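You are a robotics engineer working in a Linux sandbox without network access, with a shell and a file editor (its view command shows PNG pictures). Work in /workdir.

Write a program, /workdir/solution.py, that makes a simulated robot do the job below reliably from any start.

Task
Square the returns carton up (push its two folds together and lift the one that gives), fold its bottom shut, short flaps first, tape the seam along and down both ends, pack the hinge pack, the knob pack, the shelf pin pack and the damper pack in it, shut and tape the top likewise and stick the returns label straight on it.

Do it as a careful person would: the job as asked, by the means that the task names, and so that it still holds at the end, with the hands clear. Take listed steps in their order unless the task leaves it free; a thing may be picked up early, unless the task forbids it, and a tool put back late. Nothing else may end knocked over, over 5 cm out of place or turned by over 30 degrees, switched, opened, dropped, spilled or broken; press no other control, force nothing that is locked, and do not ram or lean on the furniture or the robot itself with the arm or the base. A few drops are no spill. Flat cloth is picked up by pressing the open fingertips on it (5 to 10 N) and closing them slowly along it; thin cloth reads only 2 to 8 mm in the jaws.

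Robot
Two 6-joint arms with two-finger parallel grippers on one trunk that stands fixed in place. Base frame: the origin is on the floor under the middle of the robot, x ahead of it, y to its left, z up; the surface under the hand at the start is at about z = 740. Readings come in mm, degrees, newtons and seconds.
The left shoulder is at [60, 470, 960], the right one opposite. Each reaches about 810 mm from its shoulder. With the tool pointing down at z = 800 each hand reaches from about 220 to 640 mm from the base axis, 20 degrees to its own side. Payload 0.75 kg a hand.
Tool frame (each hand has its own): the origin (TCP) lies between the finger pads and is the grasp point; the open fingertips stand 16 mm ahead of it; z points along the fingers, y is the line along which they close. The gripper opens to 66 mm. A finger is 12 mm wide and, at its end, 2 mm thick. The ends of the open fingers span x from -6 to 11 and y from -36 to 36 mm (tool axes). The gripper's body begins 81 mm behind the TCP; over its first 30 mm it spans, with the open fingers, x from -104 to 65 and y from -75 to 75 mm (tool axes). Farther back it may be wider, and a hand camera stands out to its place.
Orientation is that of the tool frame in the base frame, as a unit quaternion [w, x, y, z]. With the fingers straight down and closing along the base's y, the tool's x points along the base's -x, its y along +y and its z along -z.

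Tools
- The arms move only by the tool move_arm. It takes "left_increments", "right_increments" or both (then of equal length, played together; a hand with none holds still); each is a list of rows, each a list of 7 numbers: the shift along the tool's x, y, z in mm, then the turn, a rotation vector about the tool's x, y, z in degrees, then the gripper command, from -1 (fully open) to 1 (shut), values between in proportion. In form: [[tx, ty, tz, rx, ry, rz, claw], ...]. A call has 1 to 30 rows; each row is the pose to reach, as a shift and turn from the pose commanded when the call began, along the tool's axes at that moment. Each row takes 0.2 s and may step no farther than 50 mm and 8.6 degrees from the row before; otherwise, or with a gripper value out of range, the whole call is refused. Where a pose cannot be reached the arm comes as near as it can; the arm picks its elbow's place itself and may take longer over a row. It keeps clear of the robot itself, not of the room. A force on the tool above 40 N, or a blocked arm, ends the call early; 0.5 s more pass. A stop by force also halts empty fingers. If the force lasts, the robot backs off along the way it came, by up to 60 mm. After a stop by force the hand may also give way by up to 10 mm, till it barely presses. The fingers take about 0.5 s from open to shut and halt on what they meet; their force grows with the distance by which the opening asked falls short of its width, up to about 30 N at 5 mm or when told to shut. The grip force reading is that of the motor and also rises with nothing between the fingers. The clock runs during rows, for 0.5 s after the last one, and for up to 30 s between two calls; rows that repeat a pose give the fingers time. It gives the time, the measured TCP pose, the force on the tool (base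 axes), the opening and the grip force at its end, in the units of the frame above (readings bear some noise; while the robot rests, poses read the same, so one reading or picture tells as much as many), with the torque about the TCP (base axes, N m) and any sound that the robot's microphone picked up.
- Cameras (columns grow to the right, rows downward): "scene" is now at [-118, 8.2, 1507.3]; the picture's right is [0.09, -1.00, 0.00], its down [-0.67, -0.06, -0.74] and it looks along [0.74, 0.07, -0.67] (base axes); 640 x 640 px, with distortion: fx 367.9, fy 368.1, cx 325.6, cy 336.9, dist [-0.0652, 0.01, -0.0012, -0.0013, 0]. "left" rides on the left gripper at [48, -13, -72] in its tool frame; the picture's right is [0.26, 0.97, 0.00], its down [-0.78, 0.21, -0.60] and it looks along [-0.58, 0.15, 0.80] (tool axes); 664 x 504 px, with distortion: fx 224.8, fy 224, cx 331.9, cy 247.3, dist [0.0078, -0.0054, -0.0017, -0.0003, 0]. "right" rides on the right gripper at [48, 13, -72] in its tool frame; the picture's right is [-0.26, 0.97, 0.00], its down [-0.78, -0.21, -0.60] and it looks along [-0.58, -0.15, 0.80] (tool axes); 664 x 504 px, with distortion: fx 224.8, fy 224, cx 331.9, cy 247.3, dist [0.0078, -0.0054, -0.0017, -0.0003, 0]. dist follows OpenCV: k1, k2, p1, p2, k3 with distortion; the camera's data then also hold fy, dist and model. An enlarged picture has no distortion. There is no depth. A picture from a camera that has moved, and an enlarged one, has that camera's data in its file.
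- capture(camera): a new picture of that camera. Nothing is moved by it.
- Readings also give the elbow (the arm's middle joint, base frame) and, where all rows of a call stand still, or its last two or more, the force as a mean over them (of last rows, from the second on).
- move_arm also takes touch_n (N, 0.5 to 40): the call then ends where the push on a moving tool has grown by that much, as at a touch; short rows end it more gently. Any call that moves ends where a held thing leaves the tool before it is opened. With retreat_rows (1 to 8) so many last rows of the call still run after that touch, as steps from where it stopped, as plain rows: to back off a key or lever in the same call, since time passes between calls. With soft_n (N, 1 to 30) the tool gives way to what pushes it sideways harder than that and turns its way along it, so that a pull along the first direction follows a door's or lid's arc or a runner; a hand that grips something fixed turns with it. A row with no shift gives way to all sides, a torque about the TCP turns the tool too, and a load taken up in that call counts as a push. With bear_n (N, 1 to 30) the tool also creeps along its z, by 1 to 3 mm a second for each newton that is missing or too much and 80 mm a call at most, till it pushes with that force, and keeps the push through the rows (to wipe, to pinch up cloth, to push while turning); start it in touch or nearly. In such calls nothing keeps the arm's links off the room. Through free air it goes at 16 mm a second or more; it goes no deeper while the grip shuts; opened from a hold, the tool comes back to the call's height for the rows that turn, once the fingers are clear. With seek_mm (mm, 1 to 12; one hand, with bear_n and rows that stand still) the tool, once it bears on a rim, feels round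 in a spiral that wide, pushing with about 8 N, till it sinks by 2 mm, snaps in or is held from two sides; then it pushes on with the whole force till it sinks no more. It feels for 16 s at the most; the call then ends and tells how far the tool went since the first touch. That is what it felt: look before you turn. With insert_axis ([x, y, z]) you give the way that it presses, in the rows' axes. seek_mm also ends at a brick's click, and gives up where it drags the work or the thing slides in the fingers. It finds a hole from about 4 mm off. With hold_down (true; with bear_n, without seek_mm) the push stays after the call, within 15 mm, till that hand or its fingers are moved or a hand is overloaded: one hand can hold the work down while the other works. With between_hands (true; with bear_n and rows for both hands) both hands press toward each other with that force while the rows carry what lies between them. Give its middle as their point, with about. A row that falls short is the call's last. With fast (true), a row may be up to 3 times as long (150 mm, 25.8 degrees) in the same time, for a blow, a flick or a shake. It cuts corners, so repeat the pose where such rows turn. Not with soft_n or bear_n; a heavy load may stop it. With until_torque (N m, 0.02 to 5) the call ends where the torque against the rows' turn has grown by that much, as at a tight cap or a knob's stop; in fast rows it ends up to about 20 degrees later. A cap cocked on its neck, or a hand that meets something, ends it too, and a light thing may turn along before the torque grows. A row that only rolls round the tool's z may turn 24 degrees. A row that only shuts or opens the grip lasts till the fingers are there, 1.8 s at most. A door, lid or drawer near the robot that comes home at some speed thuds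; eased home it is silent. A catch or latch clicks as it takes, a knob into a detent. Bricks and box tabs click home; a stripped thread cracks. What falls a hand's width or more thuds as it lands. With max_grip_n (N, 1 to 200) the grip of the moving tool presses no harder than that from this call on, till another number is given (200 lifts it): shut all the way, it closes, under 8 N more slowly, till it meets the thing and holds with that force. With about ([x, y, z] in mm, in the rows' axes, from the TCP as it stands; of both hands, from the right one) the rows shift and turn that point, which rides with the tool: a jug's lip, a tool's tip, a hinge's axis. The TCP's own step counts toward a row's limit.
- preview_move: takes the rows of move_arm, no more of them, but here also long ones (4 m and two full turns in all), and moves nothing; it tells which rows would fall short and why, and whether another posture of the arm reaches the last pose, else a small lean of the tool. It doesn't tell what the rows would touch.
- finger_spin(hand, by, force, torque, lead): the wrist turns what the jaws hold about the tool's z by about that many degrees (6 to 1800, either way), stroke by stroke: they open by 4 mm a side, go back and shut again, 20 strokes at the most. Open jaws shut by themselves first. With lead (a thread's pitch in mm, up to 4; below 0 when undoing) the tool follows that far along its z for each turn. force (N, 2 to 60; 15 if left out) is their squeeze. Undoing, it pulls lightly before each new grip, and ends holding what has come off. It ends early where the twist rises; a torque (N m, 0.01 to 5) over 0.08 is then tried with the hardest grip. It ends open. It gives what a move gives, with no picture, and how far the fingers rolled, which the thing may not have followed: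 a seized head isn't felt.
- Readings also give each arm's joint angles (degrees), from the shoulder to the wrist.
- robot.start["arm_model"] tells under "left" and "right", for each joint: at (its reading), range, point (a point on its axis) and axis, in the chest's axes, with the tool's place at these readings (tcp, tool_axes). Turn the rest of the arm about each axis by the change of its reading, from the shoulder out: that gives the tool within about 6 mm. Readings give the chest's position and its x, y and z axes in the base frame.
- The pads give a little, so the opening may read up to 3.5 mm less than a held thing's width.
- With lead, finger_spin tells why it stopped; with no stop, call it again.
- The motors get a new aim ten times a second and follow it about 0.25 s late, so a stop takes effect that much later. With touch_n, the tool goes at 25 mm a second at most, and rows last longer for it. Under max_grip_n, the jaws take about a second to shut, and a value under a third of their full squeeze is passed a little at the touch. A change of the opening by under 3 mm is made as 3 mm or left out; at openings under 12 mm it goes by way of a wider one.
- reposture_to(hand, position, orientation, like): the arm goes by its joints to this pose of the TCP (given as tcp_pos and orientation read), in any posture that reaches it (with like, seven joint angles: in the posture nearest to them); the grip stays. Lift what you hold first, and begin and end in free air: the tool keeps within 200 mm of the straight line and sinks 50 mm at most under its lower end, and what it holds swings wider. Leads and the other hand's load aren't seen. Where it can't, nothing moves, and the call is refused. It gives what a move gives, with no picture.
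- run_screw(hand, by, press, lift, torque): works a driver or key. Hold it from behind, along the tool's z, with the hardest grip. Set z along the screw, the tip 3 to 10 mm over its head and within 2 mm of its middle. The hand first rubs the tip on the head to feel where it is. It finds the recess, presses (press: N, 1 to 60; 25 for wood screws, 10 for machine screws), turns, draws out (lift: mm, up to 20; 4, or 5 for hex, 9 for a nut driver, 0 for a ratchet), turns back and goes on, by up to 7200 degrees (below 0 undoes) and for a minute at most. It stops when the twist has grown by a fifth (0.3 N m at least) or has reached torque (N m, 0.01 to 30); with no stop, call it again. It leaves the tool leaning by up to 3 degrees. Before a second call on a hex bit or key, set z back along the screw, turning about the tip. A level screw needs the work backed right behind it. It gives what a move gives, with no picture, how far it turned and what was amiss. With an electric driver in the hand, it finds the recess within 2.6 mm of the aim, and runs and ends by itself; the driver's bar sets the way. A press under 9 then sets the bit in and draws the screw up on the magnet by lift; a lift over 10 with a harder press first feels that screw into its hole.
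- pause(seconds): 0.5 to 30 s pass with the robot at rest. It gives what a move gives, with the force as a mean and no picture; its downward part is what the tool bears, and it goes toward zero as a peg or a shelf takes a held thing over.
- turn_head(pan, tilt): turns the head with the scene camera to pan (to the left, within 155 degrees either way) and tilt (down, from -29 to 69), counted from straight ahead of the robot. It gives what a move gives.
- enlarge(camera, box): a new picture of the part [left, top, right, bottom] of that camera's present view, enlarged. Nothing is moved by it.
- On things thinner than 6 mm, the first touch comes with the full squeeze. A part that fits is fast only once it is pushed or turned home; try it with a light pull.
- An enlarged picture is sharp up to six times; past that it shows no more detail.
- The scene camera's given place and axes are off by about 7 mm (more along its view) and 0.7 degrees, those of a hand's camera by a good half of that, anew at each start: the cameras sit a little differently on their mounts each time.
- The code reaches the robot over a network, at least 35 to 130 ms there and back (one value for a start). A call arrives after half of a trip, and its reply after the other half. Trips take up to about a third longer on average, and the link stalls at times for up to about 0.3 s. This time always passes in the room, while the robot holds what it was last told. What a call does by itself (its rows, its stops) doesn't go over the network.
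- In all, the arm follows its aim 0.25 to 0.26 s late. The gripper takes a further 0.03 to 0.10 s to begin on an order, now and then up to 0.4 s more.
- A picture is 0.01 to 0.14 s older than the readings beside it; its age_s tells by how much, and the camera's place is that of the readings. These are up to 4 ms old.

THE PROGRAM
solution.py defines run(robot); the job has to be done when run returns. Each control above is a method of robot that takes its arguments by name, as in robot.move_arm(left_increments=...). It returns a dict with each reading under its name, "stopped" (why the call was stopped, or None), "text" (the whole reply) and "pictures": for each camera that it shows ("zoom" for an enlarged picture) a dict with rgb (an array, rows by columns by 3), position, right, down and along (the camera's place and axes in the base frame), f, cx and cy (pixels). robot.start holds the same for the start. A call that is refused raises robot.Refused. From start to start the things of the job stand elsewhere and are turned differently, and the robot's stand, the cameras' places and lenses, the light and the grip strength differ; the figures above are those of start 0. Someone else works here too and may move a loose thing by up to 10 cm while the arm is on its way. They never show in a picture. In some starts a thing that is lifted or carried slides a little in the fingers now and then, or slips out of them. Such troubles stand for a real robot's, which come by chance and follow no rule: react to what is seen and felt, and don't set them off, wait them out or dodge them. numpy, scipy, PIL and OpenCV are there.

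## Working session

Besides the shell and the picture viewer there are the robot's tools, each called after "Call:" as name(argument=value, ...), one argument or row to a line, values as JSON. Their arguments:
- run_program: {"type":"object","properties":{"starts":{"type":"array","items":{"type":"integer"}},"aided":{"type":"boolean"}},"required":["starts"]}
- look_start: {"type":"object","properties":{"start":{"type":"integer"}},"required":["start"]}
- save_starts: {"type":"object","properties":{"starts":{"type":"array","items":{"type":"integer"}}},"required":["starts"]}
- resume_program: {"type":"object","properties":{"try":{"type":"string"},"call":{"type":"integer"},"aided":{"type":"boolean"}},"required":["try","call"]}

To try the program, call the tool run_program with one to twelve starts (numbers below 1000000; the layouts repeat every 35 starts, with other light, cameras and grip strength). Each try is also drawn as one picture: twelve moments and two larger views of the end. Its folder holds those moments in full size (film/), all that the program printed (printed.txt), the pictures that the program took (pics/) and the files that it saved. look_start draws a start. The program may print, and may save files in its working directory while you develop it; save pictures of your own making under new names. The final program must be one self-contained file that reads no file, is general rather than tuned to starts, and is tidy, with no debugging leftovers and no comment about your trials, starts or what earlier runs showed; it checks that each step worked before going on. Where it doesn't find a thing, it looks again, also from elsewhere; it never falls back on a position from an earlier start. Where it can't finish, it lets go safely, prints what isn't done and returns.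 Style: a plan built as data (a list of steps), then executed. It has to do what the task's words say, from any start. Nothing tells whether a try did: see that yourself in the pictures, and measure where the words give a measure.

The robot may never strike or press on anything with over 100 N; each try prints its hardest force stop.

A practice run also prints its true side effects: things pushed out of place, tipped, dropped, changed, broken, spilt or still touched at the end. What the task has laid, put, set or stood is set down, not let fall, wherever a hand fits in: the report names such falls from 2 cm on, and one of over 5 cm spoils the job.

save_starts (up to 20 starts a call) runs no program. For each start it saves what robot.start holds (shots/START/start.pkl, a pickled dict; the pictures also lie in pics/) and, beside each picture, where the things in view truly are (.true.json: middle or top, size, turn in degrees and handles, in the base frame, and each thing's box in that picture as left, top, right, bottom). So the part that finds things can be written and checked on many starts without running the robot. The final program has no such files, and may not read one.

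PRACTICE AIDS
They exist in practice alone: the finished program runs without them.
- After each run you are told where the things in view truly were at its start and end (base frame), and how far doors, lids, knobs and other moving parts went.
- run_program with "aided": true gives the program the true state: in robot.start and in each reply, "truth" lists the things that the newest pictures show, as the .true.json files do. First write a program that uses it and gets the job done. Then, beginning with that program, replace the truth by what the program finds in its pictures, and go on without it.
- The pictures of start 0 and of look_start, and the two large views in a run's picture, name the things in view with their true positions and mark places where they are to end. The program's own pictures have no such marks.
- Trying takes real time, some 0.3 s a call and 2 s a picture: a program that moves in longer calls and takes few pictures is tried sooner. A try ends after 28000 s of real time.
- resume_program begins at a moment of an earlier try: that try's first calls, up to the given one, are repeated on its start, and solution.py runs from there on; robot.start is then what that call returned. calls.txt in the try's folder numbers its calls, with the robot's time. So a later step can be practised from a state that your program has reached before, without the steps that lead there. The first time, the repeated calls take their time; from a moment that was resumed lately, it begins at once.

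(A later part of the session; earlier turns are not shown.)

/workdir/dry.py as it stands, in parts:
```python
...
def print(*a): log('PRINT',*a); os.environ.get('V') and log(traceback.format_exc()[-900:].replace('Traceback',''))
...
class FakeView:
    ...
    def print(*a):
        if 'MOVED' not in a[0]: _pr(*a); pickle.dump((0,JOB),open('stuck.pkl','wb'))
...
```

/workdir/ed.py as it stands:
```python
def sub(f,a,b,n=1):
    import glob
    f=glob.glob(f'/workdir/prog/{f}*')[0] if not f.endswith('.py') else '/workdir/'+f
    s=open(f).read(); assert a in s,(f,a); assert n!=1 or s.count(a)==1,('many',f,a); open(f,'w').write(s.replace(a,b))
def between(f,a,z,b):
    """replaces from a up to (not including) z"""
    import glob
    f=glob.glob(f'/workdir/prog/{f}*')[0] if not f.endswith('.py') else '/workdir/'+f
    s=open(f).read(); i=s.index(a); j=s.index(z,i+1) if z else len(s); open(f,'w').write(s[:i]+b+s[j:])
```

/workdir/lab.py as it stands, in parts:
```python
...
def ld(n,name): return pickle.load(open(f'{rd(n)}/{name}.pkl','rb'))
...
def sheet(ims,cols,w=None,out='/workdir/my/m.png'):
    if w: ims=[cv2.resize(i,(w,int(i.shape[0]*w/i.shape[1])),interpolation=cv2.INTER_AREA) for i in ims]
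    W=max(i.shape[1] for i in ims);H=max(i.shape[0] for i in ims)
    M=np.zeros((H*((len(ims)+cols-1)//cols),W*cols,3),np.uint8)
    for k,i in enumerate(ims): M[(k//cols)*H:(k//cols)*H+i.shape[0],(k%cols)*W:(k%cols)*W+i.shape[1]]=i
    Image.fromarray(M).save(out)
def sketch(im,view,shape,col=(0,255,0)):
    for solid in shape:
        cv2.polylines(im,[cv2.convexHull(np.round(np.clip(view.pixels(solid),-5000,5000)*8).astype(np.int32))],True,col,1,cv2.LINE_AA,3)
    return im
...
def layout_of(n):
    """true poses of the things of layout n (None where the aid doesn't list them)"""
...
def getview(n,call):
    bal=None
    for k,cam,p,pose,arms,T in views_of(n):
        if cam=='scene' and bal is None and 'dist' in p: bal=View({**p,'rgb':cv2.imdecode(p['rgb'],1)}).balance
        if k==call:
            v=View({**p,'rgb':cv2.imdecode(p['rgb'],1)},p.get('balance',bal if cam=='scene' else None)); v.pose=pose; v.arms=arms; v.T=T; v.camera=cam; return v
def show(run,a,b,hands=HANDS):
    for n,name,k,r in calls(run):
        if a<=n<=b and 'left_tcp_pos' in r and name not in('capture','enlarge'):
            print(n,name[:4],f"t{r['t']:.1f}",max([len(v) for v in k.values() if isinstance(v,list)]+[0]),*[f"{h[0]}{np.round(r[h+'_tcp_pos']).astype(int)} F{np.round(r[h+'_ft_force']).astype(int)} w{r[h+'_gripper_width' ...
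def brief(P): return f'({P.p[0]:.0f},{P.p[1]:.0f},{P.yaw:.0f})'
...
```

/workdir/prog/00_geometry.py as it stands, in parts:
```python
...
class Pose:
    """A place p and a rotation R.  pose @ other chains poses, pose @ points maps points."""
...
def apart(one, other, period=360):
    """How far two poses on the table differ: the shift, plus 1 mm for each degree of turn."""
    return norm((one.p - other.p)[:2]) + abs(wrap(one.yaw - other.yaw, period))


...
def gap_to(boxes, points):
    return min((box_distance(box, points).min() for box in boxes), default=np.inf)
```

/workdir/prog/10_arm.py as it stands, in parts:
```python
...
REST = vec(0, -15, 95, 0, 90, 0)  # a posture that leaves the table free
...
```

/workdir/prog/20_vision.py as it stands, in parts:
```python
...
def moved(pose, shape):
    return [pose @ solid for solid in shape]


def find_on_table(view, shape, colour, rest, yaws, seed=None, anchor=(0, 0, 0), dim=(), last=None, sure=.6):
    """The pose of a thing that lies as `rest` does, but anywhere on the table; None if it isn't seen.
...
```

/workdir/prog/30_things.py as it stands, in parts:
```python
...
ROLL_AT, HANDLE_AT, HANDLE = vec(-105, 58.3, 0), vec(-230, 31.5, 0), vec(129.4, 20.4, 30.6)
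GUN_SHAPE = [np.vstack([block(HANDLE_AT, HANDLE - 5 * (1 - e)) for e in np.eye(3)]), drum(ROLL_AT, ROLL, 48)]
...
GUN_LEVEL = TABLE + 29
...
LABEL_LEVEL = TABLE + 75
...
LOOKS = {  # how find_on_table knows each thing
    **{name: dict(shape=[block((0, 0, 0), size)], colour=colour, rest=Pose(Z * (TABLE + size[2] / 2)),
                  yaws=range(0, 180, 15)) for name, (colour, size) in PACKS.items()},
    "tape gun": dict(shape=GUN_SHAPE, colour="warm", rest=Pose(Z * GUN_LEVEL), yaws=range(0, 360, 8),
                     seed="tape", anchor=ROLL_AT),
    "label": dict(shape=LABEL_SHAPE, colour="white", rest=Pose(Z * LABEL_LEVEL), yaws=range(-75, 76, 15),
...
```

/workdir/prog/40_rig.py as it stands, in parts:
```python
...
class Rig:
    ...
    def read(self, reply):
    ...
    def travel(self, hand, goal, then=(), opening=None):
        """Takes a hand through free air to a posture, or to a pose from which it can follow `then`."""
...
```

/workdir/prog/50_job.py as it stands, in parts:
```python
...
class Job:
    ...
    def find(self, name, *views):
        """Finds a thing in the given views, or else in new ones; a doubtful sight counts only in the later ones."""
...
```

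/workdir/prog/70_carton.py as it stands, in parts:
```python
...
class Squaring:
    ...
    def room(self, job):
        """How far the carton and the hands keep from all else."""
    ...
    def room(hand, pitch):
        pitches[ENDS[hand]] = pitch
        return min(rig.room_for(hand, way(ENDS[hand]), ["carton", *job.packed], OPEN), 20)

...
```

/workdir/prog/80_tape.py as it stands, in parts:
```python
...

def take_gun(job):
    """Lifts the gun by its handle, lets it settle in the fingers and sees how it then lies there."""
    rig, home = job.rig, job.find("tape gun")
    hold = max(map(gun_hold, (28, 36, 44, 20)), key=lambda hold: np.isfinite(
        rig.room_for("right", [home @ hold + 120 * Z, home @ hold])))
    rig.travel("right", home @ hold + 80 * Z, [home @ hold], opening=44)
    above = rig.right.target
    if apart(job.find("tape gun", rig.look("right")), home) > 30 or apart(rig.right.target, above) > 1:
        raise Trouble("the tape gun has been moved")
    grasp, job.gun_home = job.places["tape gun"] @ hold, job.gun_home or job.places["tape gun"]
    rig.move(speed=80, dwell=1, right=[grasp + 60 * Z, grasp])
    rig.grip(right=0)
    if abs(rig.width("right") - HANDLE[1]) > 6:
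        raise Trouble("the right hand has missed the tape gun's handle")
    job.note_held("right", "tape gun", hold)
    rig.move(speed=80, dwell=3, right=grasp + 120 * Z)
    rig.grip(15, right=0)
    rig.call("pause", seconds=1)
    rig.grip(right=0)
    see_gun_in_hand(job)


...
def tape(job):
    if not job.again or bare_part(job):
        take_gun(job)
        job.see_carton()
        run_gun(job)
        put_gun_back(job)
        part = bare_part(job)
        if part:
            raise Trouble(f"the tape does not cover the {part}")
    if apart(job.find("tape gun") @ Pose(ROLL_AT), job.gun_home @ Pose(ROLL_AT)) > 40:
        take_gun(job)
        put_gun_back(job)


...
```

```bash
cd /workdir && cat dev/harness.py dev/p.py; ls runs/065_start50 | head -60; ls runs/065_start50/film; grep -n -B6 -A3 "cannot work" runs/065_start50/log.txt | cut -c1-220; grep -n -B8 -A6 "missed" runs/065_start52/log.txt | cut -c1-220
```

```text
# ======================================================= development harness
import base64, builtins, json, os, pickle, sys, time, traceback, types, zlib
from PIL import Image
np.set_printoptions(precision=1, suppress=True, linewidth=220)
_mod = types.ModuleType('sol'); sys.modules['sol'] = _mod
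for _n, _c in list(globals().items()):
    if isinstance(_c, type) and _c.__module__ == Pose.__module__ and _n != 'Pose':
        _c.__module__ = 'sol'; setattr(_mod, _n, _c)
Pose.__module__ = 'sol'; _mod.Pose = Pose
Rig.__getstate__ = lambda s: {k: v for k, v in s.__dict__.items() if k != 'robot'}
View.__getstate__ = lambda s: {**{k: v for k, v in s.__dict__.items() if k in ('told', 'pose', 'lens', 'distortion', 'balance')}, 'value': np.zeros((len(s.value), 0))}
Rig.heard = ''; Job.gun_home = None; Job.pile_heights = {'hinge pack': 38, 'knob pack': 36}
def log(*a):
    with open('log.txt', 'a') as f: builtins.print(*a, file=f)
class Spy:
    def __init__(s, robot, n=0):
        s.robot, s.n, s.start, s.Refused, s.t = robot, n, robot.start, robot.Refused, robot.start.get('t', 0)
        s.truth = {t['name']: t for t in robot.start.get('truth', [])}; s.picture = None; s.keep = False
    def __getattr__(s, name):
        def call(**k):
            s.n += 1
            try: r = getattr(s.robot, name)(**k)
            except s.robot.Refused as e:
                log(f'#{s.n} REFUSED {name}: {str(e)[:200]}'); raise
            s.t = r.get('t', s.t)
            if 'truth' in r: s.truth = {**s.truth, **{t['name']: t for t in r['truth']}}; s.fresh = [t['name'] for t in r['truth']]
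            extra = [l for l in r['text'].split('\n') if l.strip() and not l.startswith(('t:', 'left_', 'right_', 'chest', 'head pan', 'right joints', 'left joints', 'stops so far'))]
            if extra and name not in ('capture', 'enlarge', 'turn_head'): log(f'#{s.n} {name}:', *[e[:200] for e in extra])
            for p in (r.get('pictures') or {}).values(): s.picture = p
            with open('calls.pkl', 'ab') as f: pickle.dump((s.n, name, k, {a: b for a, b in r.items() if a != 'pictures' or s.keep}), f)
            return r
        return call
def true_carton(T):
    """pose (z toward the carton's top) and corner angle"""
    g = lambda n: T.get('returns carton' + n)
    pts = {}
    for w, d in (('front', (0, -1)), ('back', (0, 1)), ('left', (-1, 0)), ('right', (1, 0))):
        for e, u in (('top', 1), ('bottom', -1)):
            if g(f' {w} {e} flap'): pts[(d[0] * 121.8, d[1] * 86.8, u * (50.5 if d[1] else 46.9))] = g(f' {w} {e} flap')['pivot']
        t = g('' if w == 'front' else f' {w} wall')
        if t: pts[(d[0] * 121.8, d[1] * 86.8, 0)] = t['centre']
    if len(pts) < 4: return None
    A = np.array(list(pts)) * (-1, 1, 1); B = np.array(list(pts.values()), float)
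    R = Rotation.align_vectors(B - B.mean(0), A - A.mean(0))[0].as_matrix()
    return Pose(B.mean(0) - R @ A.mean(0), R)
def tr(*names):
    T = SPY.truth
    log('    T', *[f"{''.join(w[:2] if w in('back',) else w[0] for w in k.split()[2:4])}={t['now']:.0f}" for k, t in sorted(T.items(), key=lambda kv: kv[0].split()[::-1]) if 'now' in t and abs(t['now']) > 2.5 and k in SPY.fresh and 'right wall' not in k and 'back wall' not in k],
        *[f"| {k.split()[-2][:3]}{k.split()[-1][:3]} {np.array(t['centre']).astype(int)} y{t['yaw']:.0f} t{t['tilt']:.0f}" for k, t in T.items() if k in ('returns carton',) + names])
def st(note='', hands=HANDS):
    out = []
    for h in ([hands] if isinstance(hands, str) else hands):
        a = RIG.arms[h]
        out.append(f"{h[0]} {a.pose.p.round().astype(int)} e{(a.pose.p - a.target.p)} q{np.round(a.joints - a.goal, 1)} F{np.round(RIG.readings[h + '_ft_force']).astype(int)} w{RIG.width(h)}")
    log(f'#{SPY.n} t{SPY.t:.0f} {note}:', ' ; '.join(out))
def pic(name, at=None, span=500, camera='scene'):
    if at is not None and RIG.overview is None: RIG.look()
    v = RIG.look(camera, None if at is None else np.array(at, float), span)
    Image.fromarray(v.rgb).save(name + '.png'); pickle.dump((SPY.picture, v.pose, RIG.arms, SPY.truth), open(name + '.pkl', 'wb'))
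    return v
def mark(name):
    os.makedirs('marks', exist_ok=True); pickle.dump((SPY.n, JOB), open(f'mark_{name}.pkl', 'wb')); log(f'== mark {name} #{SPY.n} t{SPY.t:.0f}')
_leg = Rig.leg
def _checked_leg(arm, state, waypoint):
    way = _leg(arm, state, waypoint); c, r = arm.balls(way[:, :6], None, NOTHING)
    for name, boxes in RIG.obstacles.items():
        g = min([(box_distance(b, c) - r).min() for b in boxes], default=99)
        if g < (-7 if name == 'table' else 2) and name != 'carton' and name not in JOB.packed and not (name in LOOKS and norm((JOB.places[name] @ BULKS[name][-2 if name == 'tape gun' else 0][0]) - c[:, 0]).min() < (95 if name == 'label' else 70) and (name not in PACKS or arm.opening > 55 or arm.opening == 22)): log(f'    !! #{SPY.n + 1} {arm.name} near {name}: {g:.0f}'); os.environ.get('B') and log('ball', [np.unravel_index((box_distance(b, c) - r).argmin(), c.shape[:2])[1] for b in boxes], [(box_distance(b, c) - r).min().round() for b in boxes], arm.pose_at(way[-1, :6]).p)
    if strain(arm, way[-1, :6]) > 10.3: log(f'    !! #{SPY.n + 1} {arm.name} strain {strain(arm, way[-1, :6]):.1f}')
    return way
Rig.leg = staticmethod(_checked_leg)
_move = Rig.move
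def _checked_move(s, *a, **k):
    out = _move(s, *a, **k); (c, r), (d, e) = *[a.balls(a.goal, None, NOTHING if a.load and not a.load[0] else None) for a in (s.left, s.right)],
    g = (norm(c[0][:, None] - d[0]) - r[:, None] - e).min()
    if g < 5: log(f'    !! #{SPY.n} arms {g:.0f} apart'); os.environ.get('B') and log(np.unravel_index((norm(c[0][:, None] - d[0]) - r[:, None] - e).argmin(), (len(r), len(e))), s.left.target.p, s.right.target.p)
    return out
Rig.move = _checked_move
KNOWN = {'left': [.45, .4, -.35, -3.0, .45, -1.5, 0, -2, 1.7, .2, 0, -.45], 'right': [.4, -.35, .3, -1.9, 1.6, -1.3, 5.5, 1, -1.7, -.2, -.1, .4]}
def run(robot):
    global SPY, JOB, RIG
    if STATE:
        n, JOB = pickle.loads(zlib.decompress(base64.b64decode(STATE))); SPY = Spy(robot, n); JOB.rig.robot = SPY; JOB.rig.read(robot.start)
    else:
        SPY = Spy(robot); JOB = Job(SPY)
    RIG = JOB.rig
    try: experiment(JOB, RIG)
    except Exception:
        log(traceback.format_exc()[-1500:])
        try: pic('fail'); tr()
        except Exception: pass
def strain(arm, q):
    places, ax, links = arm.chain(q)
    t = sum(w * np.cross(ax[1], places[k] + links[k] @ p - places[1])[2] for k, p, w in LINK_WEIGHTS) / 1000
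    return -t + (arm.torques(q, -arm.load[0] * Z, arm.load[1])[1] if arm.load else 0)
def carton_truth(T, near=-60):
    P = true_carton(T)
    if P is None: return None
    a = T['returns carton left wall']['now'] if 'returns carton left wall' in T else T.get('returns carton right wall', {'now': 180 - T.get('returns carton back wall', {'now': 90})['now']})['now']
    if abs(P.R[2, 2]) < .5 or P.p[2] < 780:
        b = T.get('returns carton back wall'); c = T.get('returns carton'); l = T.get('returns carton left wall')
        if c: e = turn(c['yaw'] * Z) @ X; p = np.array(c['centre']) + 85 * cos(a) * e
        elif b and l: e = unit((np.array(b['centre']) - l['centre']) * (1, 1, 0)); p = np.array(b['centre']) - 85 * cos(a) * e
        else: return None
        return Carton(Pose(p, axes(-np.cross(Z, e), x=e)), a)
    g = lambda w, e: T.get(f'returns carton {w} {e} flap', {})
    zs = {e: np.mean([g(w, e)['pivot'][2] for w in ('front', 'back', 'left', 'right') if g(w, e)] or [P.p[2]]) for e in ('top', 'bottom')}
    end = max(zs, key=zs.get); Q = Pose(P.p, turn((wrap(P.yaw - near, 180) + near) * Z)); fl = np.zeros(4)
    mid = lambda w: np.mean([np.array(q) for q in [g(w, 'top').get('pivot'), g(w, 'bottom').get('pivot'), T.get('returns carton' + ('' if w == 'front' else f' {w} wall'), {}).get('centre')] if q is not None] or [np.full(3, np.nan)], 0)
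    d, f = mid('right') - mid('left'), mid('back') - mid('front'); corner = a if end == 'bottom' else 180 - a
    if np.isfinite(d).all(): Q = Pose((mid('right') + mid('left')) / 2, turn((wrap(angle_of(*d[:2]) - near, 180) + near) * Z))
    elif np.isfinite(f).all(): Q = Pose((mid('back') + mid('front')) / 2, turn((wrap(angle_of(*f[:2]) - corner - near, 180) + near) * Z))
    for w in ('front', 'back', 'left', 'right'):
        if g(w, end): fl[int(round(angle_of(*(Q.inverse @ g(w, end)['pivot'])[:2]) / 90) + 1) % 4] = g(w, end)['now']
    out = Carton(Q, corner, fl, 0 if P.p[2] > 830 else 90); out.tilt = np.degrees(np.arccos(min(1, abs(P.R[2, 2])))); out.z = P.p[2]
    return out
def print(*a): log('PRINT', *a); builtins.print(*a)
def fresh(): return {k: SPY.truth[k] for k in getattr(SPY, 'fresh', [])}
def true_place(name, T):
    k = {'tape gun': 'red tape gun', 'label': 'returns label'}.get(name, name)
    if k not in T: return None
    P = Pose(T[k]['centre'], turn((T[k]['yaw'] + 90 * (name == 'label')) * Z))
    return P @ Pose((141.5, -50, 0)) if name == 'tape gun' else P
def brief(P): return f'({P.p[0]:.0f},{P.p[1]:.0f},{P.yaw:.0f})'
def delta(A, B): return f'err({A.p[0] - B.p[0]:.1f},{A.p[1] - B.p[1]:.1f},{wrap(A.yaw - B.yaw, 180):.1f})'
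def ints(a): return ','.join(f'{x:.0f}' for x in a)
if 'DRY' not in globals():
    _look = Rig.look
    def look(s, camera='scene', at=None, span=500):
        v = _look(s, camera, at, span); v.n = SPY.n
        ok, png = cv2.imencode('.png', v.rgb)
        with open('views.pkl', 'ab') as f: pickle.dump((SPY.n, camera, {**SPY.picture, 'rgb': png, 'balance': v.balance}, v.pose, {h: (a.joints, a.pose) for h, a in s.arms.items()}, fresh()), f)
        return v
    Rig.look = look
    _find = Job.find
    def find(s, name, *views):
        P = _find(s, name, *views); Q = true_place(name, SPY.truth)
        if s.rig.left.camera: log(f'  #{SPY.n} {name} {brief(P)}', Q and delta(P, Q) + '?' * (true_place(name, fresh()) is None))
        return P
    Job.find = find
    _see = Job.see_carton
    def see(s, *g, **k):
        n0 = SPY.n; g = g or (s.carton,)
        with open('sees.pkl', 'ab') as f: pickle.dump((n0, g, k.get('hands', ())), f)
        C = _see(s, *g, **k); Q = carton_truth(fresh(), C.pose.yaw) if fresh() else None
        if s.rig.left.camera: log(f'  #{SPY.n} carton {brief(C.pose)} c{C.corner:.0f} [{ints(C.upper)}]', Q and f'{delta(C.pose, Q.pose)} c{Q.corner:.0f} [{ints(Q.upper)}]' + (f' TILT {Q.tilt:.0f}' if getattr(Q, 'tilt', 0) > 2 else ''))
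        return C
    Job.see_carton = see
    _cal = calibrate
    def calibrate(job, *a):
        t = time.process_time(); _cal(job, *a); log(f'  cal {time.process_time() - t:.0f}s head', job.rig.head_error, *[f'\n   {h} {a.error} {a.camera.p}' for h, a in job.rig.arms.items()])
    _feel = feel_level
    def feel_level(rig, hand, pose):
        h = _feel(rig, hand, pose); log(f'  #{SPY.n} feel {hand} {h:.1f}'); return h
    _gun = see_gun_in_hand
    def see_gun_in_hand(job):
        _gun(job); h = job.held['right'][1]; d = gun_hold(48).inverse @ h; g = SPY.truth.get('red tape gun'); G = job.rig.right.pose @ h.inverse
        log(f'  #{SPY.n} hold', d.p, turn_of(d.R), 'w', job.rig.width('right'), *(('err', G @ vec(-141.5, 50, 0) - g['centre'], G @ vec(-235, 32, 0) - g['handles'][0]) if g else ()))
    _lab = see_label
    def see_label(job, near):
        P = _lab(job, near); Q = true_place('label', fresh()); log(f'  #{SPY.n} label', P and delta(P, near), 'true', P and Q and delta(P, Q)); return P
    _chk = Job.check_carton
    def chk(s):
        try: _chk(s)
        finally: a = s.rig.last_view.agreement(s.carton.shape, 'brown'); a < .86 and log(f'  #{SPY.n} agree {a:.2f}')
    Job.check_carton = chk
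    _mv = Rig.move
    def mv(s, *a, **k):
        h0 = len(s.heard); _mv(s, *a, **k); g = SPY.truth.get('red tape gun')
        if g and sys._getframe(1).f_code.co_name in ('stroke', 'run_gun') and s.right.effort.any() and 'right' in k:
            pose, hold = JOB.carton.pose, JOB.held['right'][1]; CT = carton_truth(SPY.truth if true_carton(fresh()) is None else fresh(), pose.yaw).pose; P = s.right.pose; G = pose.inverse @ P @ hold.inverse
            c, h = CT.inverse @ g['centre'] - G @ vec(-141.5, 50, 0), CT.inverse @ g['handles'][0] - G @ vec(-235, 32, 0)
            F, M = np.array(s.readings['right_ft_force']), np.array(s.readings['right_ft_torque'])
            f1 = (np.cross(P.p - s.right.shoulder, F) / 1000 + M)[2] / (np.cross((P @ hold.inverse).p - s.right.shoulder, pose.R[:, 0])[2] / 1000)
            log(f"    ~{SPY.n} read {ints(G.p)} true {ints(G.p + c + 1.5 * (c - h))} t{g['tilt']} Fz{F[2]:.0f} F1 {f1:.1f} w{s.width('right')} {s.heard[h0:]}")
    Rig.move = mv
def experiment(job, rig):
    for i, step in enumerate(PLAN):
        if getattr(job, 'step', 0) <= i < UNTIL:
            log(f'-{i} {step[0]} #{SPY.n} t{SPY.t:.0f}')
            pickle.dump((SPY.n, JOB), open(f'mark_{i}.pkl', 'wb'))
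            if not carry_out(job, *step): log('GAVE UP'); return
            job.step = i + 1
    pickle.dump((SPY.n, JOB), open(f'mark_{job.step}.pkl', 'wb')); log(f'END #{SPY.n} t{SPY.t:.0f}')
calls.pkl
calls.txt
film
film.png
log.txt
mark_0.pkl
mark_1.pkl
mark_10.pkl
mark_11.pkl
mark_12.pkl
mark_13.pkl
mark_14.pkl
mark_15.pkl
mark_16.pkl
mark_17.pkl
mark_18.pkl
mark_19.pkl
mark_2.pkl
mark_20.pkl
mark_21.pkl
mark_22.pkl
mark_23.pkl
mark_24.pkl
mark_25.pkl
mark_3.pkl
mark_4.pkl
mark_5.pkl
mark_6.pkl
mark_7.pkl
mark_8.pkl
mark_9.pkl
pics
printed.txt
sees.pkl
solution.py
views.pkl
00_0s.png
01_32s.png
02_85s.png
03_146s.png
04_207s.png
05_295s.png
06_418s.png
07_573s.png
08_785s.png
09_920s.png
10_1080s.png
11_1234s.png
118-  #425 carton (393,-32,-93) c93 [52,89,51,89] err(-0.9,2.9,0.4) c92 [52,89,52,89]
119--21 turn the top's seam toward the tape gun #425 t958
120-  #426 carton (392,-32,-93) c93 [48,89,51,89] err(-1.8,2.5,0.1) c92 [52,89,52,89]
121-  #436 carton (396,-139,-34) c93 [53,89,53,89] err(-2.0,3.5,0.4) c92 [52,89,52,89]
122--22 tape the top #436 t978
123-  #437 tape gun (401,-542,145) err(-166.8,158.5,-45.3)?
124:PRINT tape the top: the right hand cannot work at [ 535. -676.  763.]
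125-  #443 carton (395,-139,-34) c91 [50,86,52,86] err(-2.7,3.3,0.3) c92 [52,89,0,0]
126-  #444 tape gun (568,-688,11) err(-0.1,12.2,0.6)
127-  #445 carton (395,-139,-34) c91 [50,86,52,86] err(-2.9,3.4,0.3) c92 [52,89,0,0]
79-  #244 carton (387,-136,-34) c88 [90,90,91,90] err(-0.3,-4.9,-0.5) c88 [90,90,90,90]
80-  #255 carton (381,-162,-88) c88 [91,90,91,90] err(-0.9,-2.1,-1.8) c88 [90,90,90,90]
81--12 turn it upright #255 t554
82-  #256 carton (382,-164,-88) c88 [91,90,91,90] err(-0.0,-4.6,-1.2) c88 [90,90,90,90]
83-  #270 carton (383,-38,-90) c94 [0,-1,1,2] err(0.8,-2.2,-0.1) c92 [0,0,0,0]
84--13 pack the hinge pack #270 t584
85-  #271 carton (383,-41,-91) c93 [0,-1,1,1] err(0.7,-4.7,-1.1) c92 [0,0,0,0]
86-  #274 hinge pack (419,317,89) err(2.6,-17.1,-0.2)
87:PRINT pack the hinge pack: the fingers have missed the hinge pack
88-    !! #277 left near hinge pack: -22
89-    !! #277 left near hinge pack: -22
90-  #281 carton (383,-41,-91) c93 [0,-1,1,1] None
91-  #282 tape gun (557,-648,10) err(-9.9,2.0,0.1)
92-  #285 hinge pack (431,369,89) err(8.5,-1.2,-1.1)
93-  #287 knob pack (338,240,78) err(5.8,-1.6,-1.5)
```

```bash
cd /workdir && sed -n 1,30p runs/065_start52/log.txt | cut -c1-200; cat > my/t.py <<'E'
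exec(open('/workdir/lab.py').read())
show((65,52),271,280,'left')
ims=[]
v=getview((65,52),274); im=v.rgb.copy()
J=ld((65,52),'mark_13')[1]
print(brief(J.places['hinge pack']))
sketch(im,v,moved(J.places['hinge pack'],LOOKS['hinge pack']['shape']))
P=find_on_table(v,**LOOKS['hinge pack'],last=J.places['hinge pack'],sure=.8); print(brief(P), v.T.get('hinge pack'))
sketch(im,v,moved(P,LOOKS['hinge pack']['shape']),(255,0,0)); ims.append(im)
v=getview((65,50),437); im=v.rgb.copy()
J=ld((65,50),'mark_22')[1]
sketch(im,v,moved(J.places['tape gun'],GUN_SHAPE))
P=find_on_table(v,**LOOKS['tape gun'],last=J.places['tape gun'],sure=.8); print(brief(P))
sketch(im,v,moved(P,GUN_SHAPE),(255,0,0)); ims.append(im)
sheet(ims,2,700)
E
python3 my/t.py
```

```text
-0 look the table over #0 t0
  #40 carton (445,-344,-86) c0 [2,0,-2,-0] err(-3.5,-3.9,-0.3) c2 [0,0,0,0]
  #40 hinge pack (377,31,77) err(2.7,-3.4,-1.0)
  #40 knob pack (338,241,77) err(6.1,-1.5,-1.6)
  #40 shelf pin pack (494,-75,19) err(-0.1,-5.8,-1.0)
  #40 damper pack (471,181,136) err(5.1,-4.0,-1.5)
  #40 tape gun (562,-650,10) err(-10.1,0.5,-0.5)
  #40 label (541,58,-4) err(2.2,-5.8,-0.5)
  cal 12s head [11.5 -9.8 -3.  -0.2  0.1  0.7] 
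   left [-0.1  0.2 -0.7  3.2 -2.6  0.8 -2.5  4.8  5.6  0.2  0.8  0.1] [ 49.2  -9.9 -73.5] 
   right [-0.6 -0.3  0.6 -0.1  0.8 -0.   0.1  0.8 -0.7  0.3  0.2 -0.3] [ 49.4  15.7 -71.4]
-1 make room for the carton #40 t85
  #42 hinge pack (376,33,77) err(1.8,-1.3,-1.4)
  #51 hinge pack (415,307,-91) err(5.4,-3.4,-1.5)
  #54 shelf pin pack (495,-74,19) err(1.3,-4.9,-1.2)
  #62 shelf pin pack (282,82,55) err(3.0,-0.6,-1.3)
  #65 shelf pin pack (281,82,55) err(1.7,-0.6,-1.4)
  #74 shelf pin pack (504,308,-91) err(5.8,-2.5,-1.9)
-2 draw the flat carton within reach #74 t172
  #75 carton (446,-344,-86) c0 [1,-0,-1,-0] err(-3.3,-4.4,-0.3) c2 [0,0,0,0]
  #79 feel right -0.6
  #82 carton (375,-250,-84) c1 [1,-0,-1,-0] err(-2.0,-3.3,-0.5) c2 [0,0,0,0]
-3 square the carton up #82 t189
  #83 carton (375,-250,-84) c1 [2,-0,-1,-0] err(-2.1,-3.2,-0.4) c2 [0,0,0,0]
  #86 carton (375,-250,-84) c1 [2,-0,-1,-1] err(-2.3,-3.1,-0.5) c2 [0,0,0,0]
  #88 feel left 3.9
  #90 feel right -2.0
  #96 carton (374,-204,-84) c57 [-1,0,-2,-2] err(2.8,-6.2,-0.3) c58 [0,0,0,0]
  #100 carton (364,-172,-85) c94 [1,0,-1,0] err(-1.8,-4.4,-0.8) c94 [0,0,0,0]
-4 stand it bottom up #100 t228
272 move t592.0 24 l[361 154 807] F[ 3 -2 -5] w0.0 g23.7  
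273 move t597.4 24 l[409 299 829] F[0 0 2] w66.0 g0.1  
275 move t599.6 7 l[411 306 769] F[ 1 -1  2] w66.0 g0.1  
276 move t603.7 3 l[410 307 768] F[0 0 1] w0.0 g5.5  
277 move t605.5 6 l[411 315 833] F[ 0 -1 -3] w14.3 g0.0  
278 move t609.5 17 l[ 370  469 1119] F[ 0 -1 -3] w14.3 g0.1  
279 repo t610.3 7 l[ 369  470 1119] F[ 1  0 -1] w14.3 g0.0  
280 repo t611.1 7 l[ 369  470 1119] F[0 0 0] w14.3 g0.0  
(415,307,-91)
(419,317,89) {'name': 'hinge pack', 'centre': [416.0, 334.0, 759.0], 'size': [95.0, 55.0, 38.0], 'yaw': 89.0, 'tilt': 0, 'foot_top_z': [740.0, 778.0]}
(401,-542,145)
```

View /workdir/my/m.png

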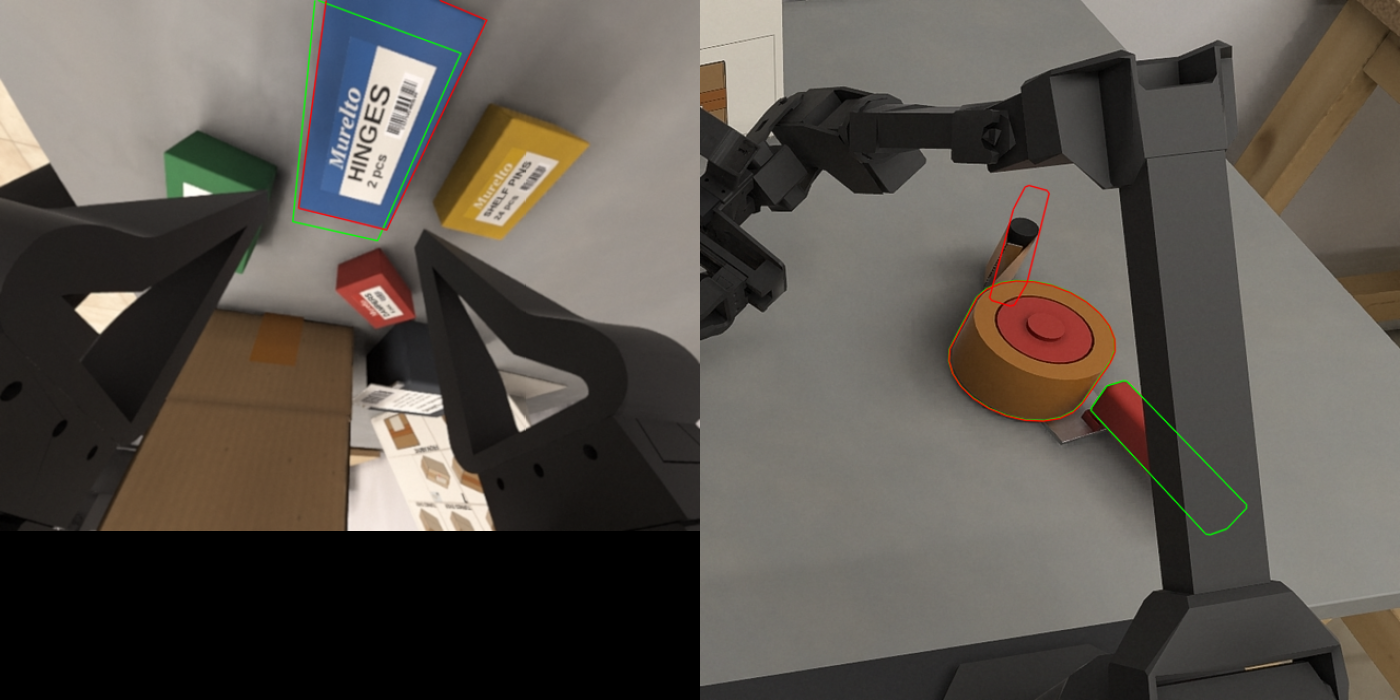

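View /workdir/runs/065_start56/film.png

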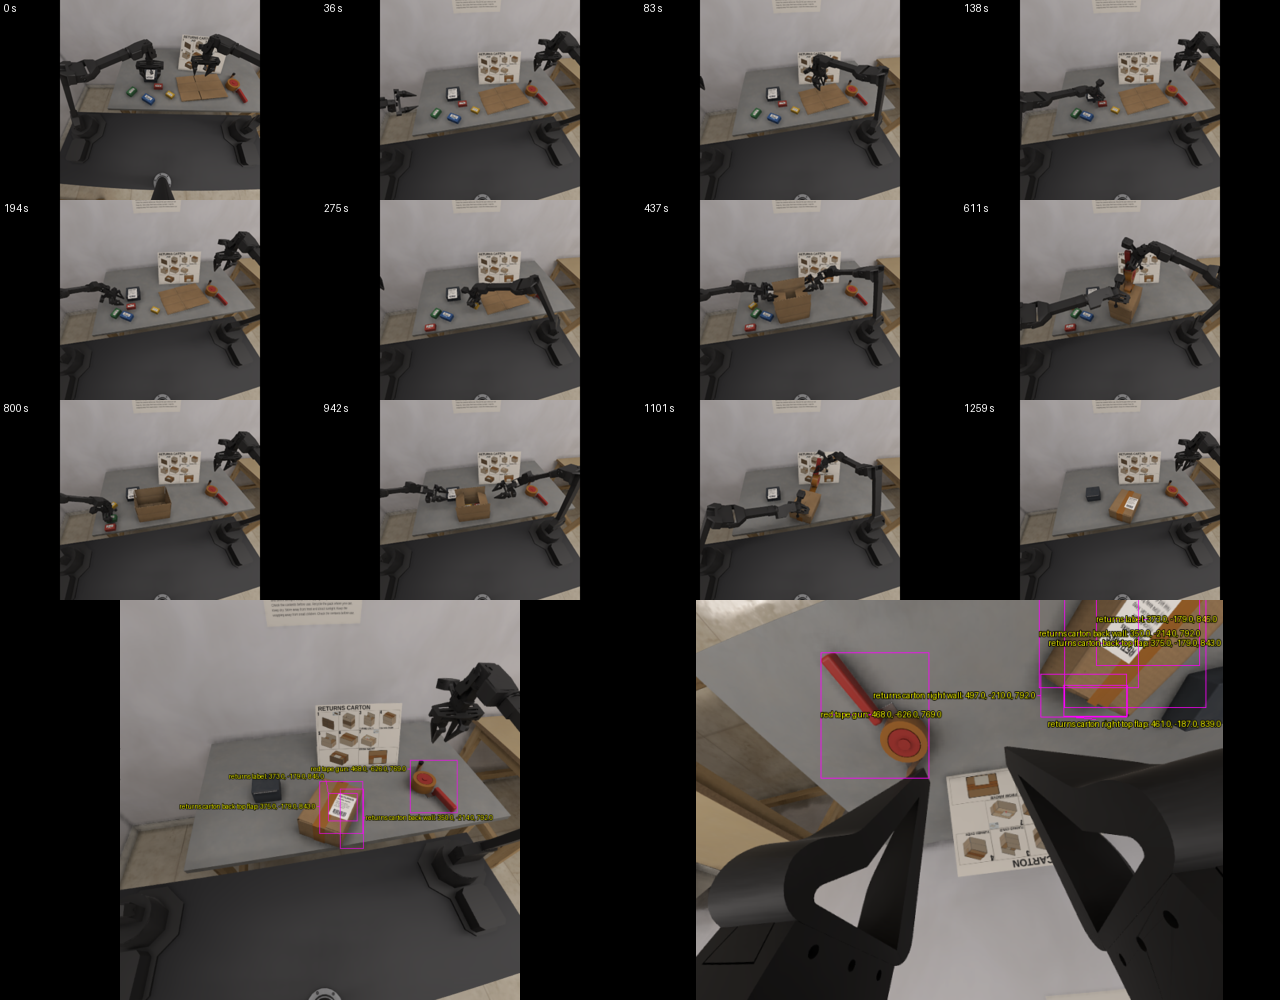

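```bash
cd /workdir && cat ed.py; cat dry.py; cat rep.py
```

```text
def sub(f,a,b,n=1):
    import glob
    f=glob.glob(f'/workdir/prog/{f}*')[0] if not f.endswith('.py') else '/workdir/'+f
    s=open(f).read(); assert a in s,(f,a); assert n!=1 or s.count(a)==1,('many',f,a); open(f,'w').write(s.replace(a,b))
def between(f,a,z,b):
    """replaces from a up to (not including) z"""
    import glob
    f=glob.glob(f'/workdir/prog/{f}*')[0] if not f.endswith('.py') else '/workdir/'+f
    s=open(f).read(); i=s.index(a); j=s.index(z,i+1) if z else len(s); open(f,'w').write(s[:i]+b+s[j:])
"""kinematic dry run of the plan with faked sight; usage: dry.py start..."""
import os,sys,json,glob,pickle,shutil,subprocess,re
if len(sys.argv)!=2 or sys.argv[1]=='all':
    from concurrent.futures import ThreadPoolExecutor as T
    for out in T(2).map(lambda n:subprocess.run([sys.executable,__file__,str(n)],capture_output=True,text=True,env={**os.environ,'OMP_NUM_THREADS':'1'}),range(35) if sys.argv[1]=='all' else sys.argv[1:]): print((out.stdout+out.stderr[-600:]).strip())
    sys.exit()
N=int(sys.argv[1]); D=f'/tmp/dry{N}'; shutil.rmtree(D,ignore_errors=True); os.makedirs(D); os.chdir(D)
DRY=True; STATE=None; UNTIL=int(os.environ.get('U',99))
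exec(open('/workdir/lab.py').read().replace('log=print\n',''))
exec(compile(open('/workdir/dev/p.py').read(),'/workdir/dev/p.py','exec'))
def print(*a): log('PRINT',*a); os.environ.get('V') and log(traceback.format_exc()[-900:].replace('Traceback',''))
ATTEMPTS=1
S0=pickle.load(open(f'/workdir/shots/{N}/start.pkl','rb')); L0=layout_of(N); V0=View(S0['pictures']['scene'])
L0['tape gun']=L0['tape gun'] or find_on_table(V0,**LOOKS['tape gun'])
class Fake:
    class Refused(Exception): pass
    def __init__(s):
        s.A={h:Arm(h) for h in HANDS}; s.t=0
        s.q={h:np.delete(S0[h+'_joint angles'],2) for h in HANDS}; s.w={h:66 for h in HANDS}; s.start=s.reply()
    def reply(s,**k):
        r=dict(t=s.t,stopped=None,text='',**k)
        for h in HANDS:
            q=s.q[h]+s.A[h].lag(s.q[h],np.zeros(6)) if 'RIG' not in globals() else RIG.arms[h].goal
            P=s.A[h].nominal(q); w=s.w[h]
            if 'JOB' in globals():
                for n,Q in JOB.places.items():
                    if n!='label' and (JOB.held.get(h,[0])[0]==n or norm(Q@(vec(-182,31,0) if n=='tape gun' else 10*Z)-RIG.arms[h].target.p)<27): w=max(w,22 if n=='tape gun' else PACKS[n][1][1])
            r.update({h+'_tcp_pos':P.p,h+'_orientation':np.roll(Rotation.from_matrix(P.R).as_quat(),1),h+'_joint angles':np.insert(q,2,0),h+'_gripper_width':round(w),h+'_ft_force':[0,0,0],h+'_ft_torque':[0,0,0],h+'_grip_force':0})
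        return r
    def go(s,h,P,near):
        Q=s.A[h].nominal_postures(P); assert Q,('out of reach',h,P.p)
        q=min(Q,key=lambda q:abs(q-near).sum())
        if abs(q[4])<5 and abs(s.q[h][4])>=5 and np.any(RIG.arms[h].effort): log(f'    !! #{SPY.n} {h} singular')
        s.q[h]=q
    def reposture_to(s,hand,position,orientation,like):
        s.go(hand,Pose(position,Rotation.from_quat(np.roll(orientation,-1)).as_matrix()),np.delete(like,2)); s.t+=1; return s.reply()
    def move_arm(s,**k):
        for h in HANDS:
            P=s.A[h].nominal(s.q[h]); last=P; rows=k.get(h+'_increments',[]); assert len(rows)<=30
            for row in rows:
                n=P.nudged(row[:6]); assert norm(n.p-last.p)<50 and norm(turn_of(last.R.T@n.R))<8.6,'row too long'; last=n
                s.go(h,n,s.q[h]); s.w[h]=(1-row[6])*33
            if rows: T=.2*len(rows)+.7
        s.t+=T; return s.reply()
    def pause(s,**k): s.t+=k.get('seconds',1); return s.reply()
    turn_head=pause
class FakeView:
    def shows(s,c,p): return np.ones(len(p),bool)
    def silhouette(s,shape): return np.ones((50,50),bool)
    def agreement(s,*a): return 1
    def mask(s,c): return np.ones((50,50))
def _look(s,*a,**k): s.last_view=FakeView(); return s.last_view
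Rig.look=_look
Job.find=lambda s,name,*v,**k: s.note(name,s.places.get(name) or L0[name])
def _see(s,*g,**k):
    if s.carton is None: return s.note_carton(Carton(L0['carton'],FLAT))
    f=sys._getframe(1)
    if f.f_code.co_name=='draw_near' and 'left' in f.f_locals: g=[s.carton.but(pose=Pose(f.f_locals['goal'].p,(f.f_locals['goal'] if TWO else s.carton.pose).R))]
    C=s.note_carton((g or [s.carton])[0]); pts=np.vstack([p@(np.array([(x,0,z) for x in np.linspace(-.5,.5,9) for z in (-.5,0,.5)])*z) for p,z in C.plates])
    for n,b in s.rig.obstacles.items():
        if n not in ('table','carton') and n not in s.packed and getattr(s,'step',0)>2 and gap_to(b,pts)<10: log(f'    !! #0 carton near {n}: {gap_to(b,pts):.0f}')
    return C
Job.see_carton=_see; Carton.fitted=lambda s,v:s
_lf=leaflet_in
leaflet_in=lambda v:[(Pose((min(L0['tape gun'].p[0]+165,800)+105,-300,TABLE+150)),(200,760,300))]
def calibrate(job,*a):
    r=np.random.default_rng(N+int(os.environ.get('S',0)))
    for arm in job.rig.arms.values(): arm.error=r.normal(size=12)*vec(.5,.5,.5,2.5,1.5,1.5,3,3,2,.2,.2,.4)
feel_level=lambda rig,hand,pose:(rig.move(**{hand:pose}),0)[1]
see_gun_in_hand=lambda job: job.note_held('right','tape gun',gun_hold(48))
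see_label=lambda job,near: near
_sw=swing_over
def swing_over(job,hands,poses,force):
    loc=job.carton.pose.inverse@np.vstack([p@(np.array([(x,0,z) for x in np.linspace(-.5,.5,9) for z in (-.5,0,.5)])*z) for p,z in job.carton.plates])
    pts=np.vstack([(P+15*Z)@loc for P in poses])
    for n,b in job.rig.obstacles.items():
        if n not in ('table','carton') and gap_to(b,pts)<22: log(f'    !! #0 swing near {n}: {gap_to(b,pts):.0f}')
    _sw(job,hands,poses,force)
_carry=carry
def carry(job,lift,*a): log('CARRY',lift.hand,lift.name,lift.hold.p,a[-2].p); return _carry(job,lift,*a)
_drag=drag
def drag(rig,*a,**k): globals()['TWO']=len(k)>1; log('DRAG',*[(h,w[0].p,w[1].p) for h,w in k.items()]); _drag(rig,*a,**k)
if os.environ.get('M'):
    _r=np.random.default_rng(N*100+int(os.environ.get('S',0))); _when=[_r.integers(0,2)]; ATTEMPTS=2
    for k in PACKS: L0[k]=L0[k]+np.r_[_r.normal(size=2)*4,0]
    def shake(job,name):
        _when[0]-=1
        if _when[0]==-1:
            for _ in range(200):
                a=_r.uniform(0,360); P=job.places[name].slid((*(_r.uniform(40,100)*vec(cos(a),sin(a))),_r.normal()*8))
                if gap_to(others_than(job,name),footprint(name,P))>8 and 240<P.p[0]<640 and P.p[1]<400 and min(norm((P.p-a.shoulder)[:2]) for a in job.rig.arms.values())<680: break
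            job.note(name,P); raise Trouble('MOVED')
    _c2=carry; _p2=plan_drag
    def carry(job,lift,*a): shake(job,lift.name); return _c2(job,lift,*a)
    def plan_drag(job,name): w=_p2(job,name); w and shake(job,name); return w
    PLAN[2:13]=[('x',lambda job:job.note_carton(Carton(job.spots['bench']+np.r_[_r.normal(size=2)*5+(5,0),0],92,lower=90)))]*11; UNTIL=17
    _pr=print
    def print(*a):
        if 'MOVED' not in a[0]: _pr(*a); pickle.dump((0,JOB),open('stuck.pkl','wb'))
import signal
def _alarm(*a): raise Trouble('slow')
signal.signal(signal.SIGALRM,_alarm); signal.alarm(70)
run(Fake())
L=open('log.txt').read()
if os.environ.get('V'): builtins.print(L)
else:
    W={}; step=0
    for l in L.split('Traceback')[0].split('\n'):
        if l.startswith('-'): step=l[1:].split()[0]
        if '!!' in l:
            t=re.sub(r'\s*!! #\d+ ','',l); key=(step,re.sub(r'-?[\d.]+','',t)); v=[float(x) for x in re.findall(r'-?[\d.]+',t)]
            W[key]=(max if 'strain' in t else min)(W.get(key,v),v)
    builtins.print(N,'c%d'%L.count('CARRY')+'d%d'%L.count('DRAG'),*[f"{s}:{k.replace(' near','').replace(' pack','').replace(':','').replace('left','L').replace('right','R').strip()}{v[0] if v else ''};" for (s,k),v in W.items()],*[l for l in L.split('\n') if l.startswith(('PRINT','END'))],L[len(L.split('Traceback')[0]):].strip().split('\n')[-1][-200:])
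import sys,glob,re
for d in sorted(glob.glob(f'/workdir/runs/{int(sys.argv[1]):03d}_*'),key=lambda d:int(d.split('start')[1])):
    step='';out=[]
    for l in open(d+'/log.txt').read().split('\n'):
        if l.startswith('-'): step=l.split()[0]
        if l.startswith(('PRINT','GAVE','END','Traceback')) or 'REFUSED' in l or 'agree' in l or 'Error' in l or ('move_arm' in l and not re.search(r'heard: (rip|snap|, )*$',l)): out.append(step+' '+l.replace('PRINT ','').strip()[:130])
    s=int(d.split('start')[1]); print(f'== {s} (L{s%35})',*out,sep='\n   ' if len(out)>1 else ' ')
```

```bash
cd /workdir && python3 - <<'E'
from ed import *
sub('80','''def take_gun(job):
    """Lifts the gun by its handle, lets it settle in the fingers and sees how it then lies there."""
    rig, home = job.rig, job.find("tape gun")
''','''def see_gun(job):
    """Finds the gun on the table, where the right arm would hide it."""
    job.rig.travel("right", REST)
    return job.find("tape gun")


def take_gun(job):
    """Lifts the gun by its handle, lets it settle in the fingers and sees how it then lies there."""
    rig, home = job.rig, see_gun(job)
''')
sub('80','if apart(job.find("tape gun") @ Pose(ROLL_AT)','if apart(see_gun(job) @ Pose(ROLL_AT)')
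E
python3 dry.py 3 15 19 23 30; ls my | head -50; ls runs/003*/ runs/00[1-4]*/pics | head -40
```

```text
3 c8d1 END #456 t1260
15 c8d2 END #463 t1290
19 c7d1 4:swing stand21.0; 4:L label-6.0; END #455 t1301
23 c7d2 4:L label-6.0; END #464 t1323
30 c6d1 END #433 t1194
data.pkl
dry.txt
grip.py
m.png
pnp.pkl
starts.png
t.png
t.py
runs/003_start0/:
calls.txt
carton.png
feed.png
film
film.png
gun.png
leaf.png
leaf1.png
leaf2.png
leaf3.png
leaf4.png
leaf5.png
printed.txt
solution.pyls: cannot access 'runs/00[1-4]*/pics': No such file or directory
```

View /workdir/runs/003_start0/leaf.png

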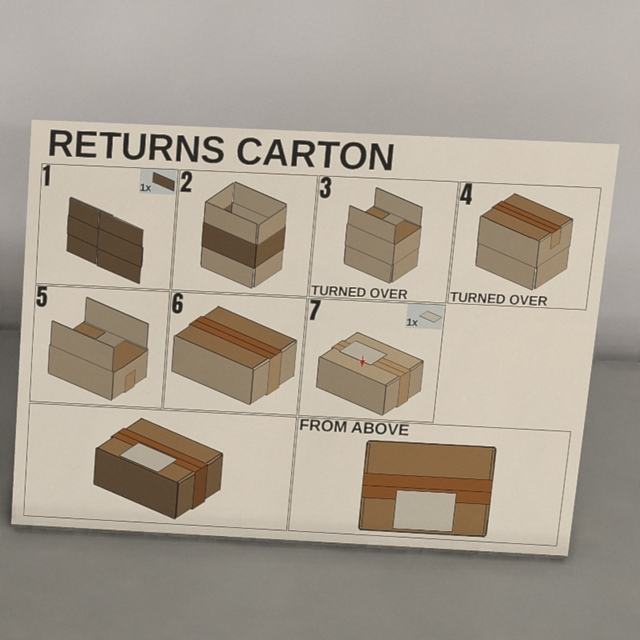

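```bash
cd /workdir && for n in 19 23; do U=5 V=1 B=1 python3 dry.py $n | sed -n '/^-3/,$p' | cut -c1-200; done; python3 - <<'E'
exec(open('/workdir/lab.py').read())
for n in range(35):
    L=layout_of(n); print(n,brief(L['label']), L['tape gun'] and brief(L['tape gun']), end=' | ')
E
```

```text
-3 square the carton up #46 t141
-4 stand it bottom up #59 t178
    !! #0 swing near stand: 21
    !! #66 left near label: -6
ball [np.int64(21), np.int64(21)] [np.float64(14.0), np.float64(-6.0)] [419.  -10.9 909. ]
    !! #66 left near label: -6
ball [np.int64(21), np.int64(21)] [np.float64(14.0), np.float64(-6.0)] [364.  -10.9 909. ]
END #69 t205

-3 square the carton up #64 t184
-4 stand it bottom up #77 t217
    !! #84 left near label: -6
ball [np.int64(21), np.int64(21)] [np.float64(14.0), np.float64(-6.0)] [419.  -10.9 909. ]
    !! #84 left near label: -6
ball [np.int64(21), np.int64(21)] [np.float64(14.0), np.float64(-6.0)] [364.  -10.9 909. ]
END #87 t245

0 (595,180,0) None | 1 (619,118,-8) None | 2 (530,114,18) (522,-651,10) | 3 (547,151,5) None | 4 (584,176,5) None | 5 (665,-126,6) (622,-751,10) | 6 (553,204,-11) None | 7 (595,30,0) None | 8 (632,89,12) None | 9 (606,58,17) None | 10 (586,58,-16) None | 11 (598,37,1) (622,-701,10) | 12 (545,80,0) None | 13 (602,153,-6) None | 14 (545,130,0) None | 15 (580,35,0) None | 16 (582,136,-34) None | 17 (539,64,-4) (572,-651,10) | 18 (572,127,-32) None | 19 (495,80,0) None | 20 (614,41,-29) None | 21 (563,121,-1) None | 22 (636,156,-36) None | 23 (495,80,0) None | 24 (622,116,-26) None | 25 (565,138,-13) None | 26 (556,18,14) None | 27 (595,80,0) None | 28 (545,149,0) None | 29 (545,130,0) None | 30 (539,176,-24) None | 31 (595,80,0) None | 32 (604,20,-25) None | 33 (597,97,17) None | 34 (545,80,0) None | 
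```

```bash
cd /workdir && python3 - <<'E'
from ed import *
between('50','    def room(x, y):','    ahead = min(','''    def room(x, y):
        rim = [(dx, dy) for dx in range(0, 166, 15) for dy in range(0, 127, 14)]
        left = np.array([(x + dx, y + dy, LABEL_LEVEL) for dx, dy in rim + [(48, 245)]])  # the carton and the left hand
        right = np.array([(x + dx, y - 320, GUN_LEVEL) for dx in range(-140, 141, 20)])
        gap = min(gap_to(job.rig.obstacles["label"], left), gap_to(job.rig.obstacles["tape gun"], right))
        return min(gap, 25) + x / 20 - abs(y + 150) / 40

''')
E
python3 dry.py all
```

```text
0 c6d1 END #439 t1232
1 c6d1 END #435 t1211
2 c7d2 END #462 t1326
3 c8d1 END #456 t1260
4 c6d1 END #440 t1218
5 c8d4 END #485 t1362
6 c6d0 END #427 t1183
7 c7d3 END #461 t1290
8 c6d2 END #443 t1242
9 c6d1 END #442 t1237
10 c9d2 END #470 t1308
11 c7d3 END #459 t1282
12 c7d1 END #445 t1236
13 c6d2 END #446 t1246
14 c5d0 END #432 t1238
15 c8d2 END #463 t1290
16 c5d0 END #420 t1174
17 c7d1 12:swing label20.0; END #444 t1239
18 c8d1 END #456 t1258
19 c7d1 4:swing stand11.0; END #455 t1301
20 c7d2 END #453 t1256
21 c8d3 END #463 t1277
22 c8d0 4:swing stand11.0; END #450 t1261
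23 c7d2 4:swing stand12.0; END #464 t1322
24 c5d1 4:swing stand22.0; END #426 t1187
25 c6d2 END #441 t1214
26 c6d2 END #447 t1254
27 c7d1 END #455 t1299
28 c6d1 END #441 t1240
29 c6d0 END #433 t1223
30 c6d1 END #433 t1194
31 c7d2 END #454 t1280
32 c6d1 4:swing stand20.0; END #436 t1210
33 c8d1 END #459 t1276
34 c7d1 END #447 t1246
```

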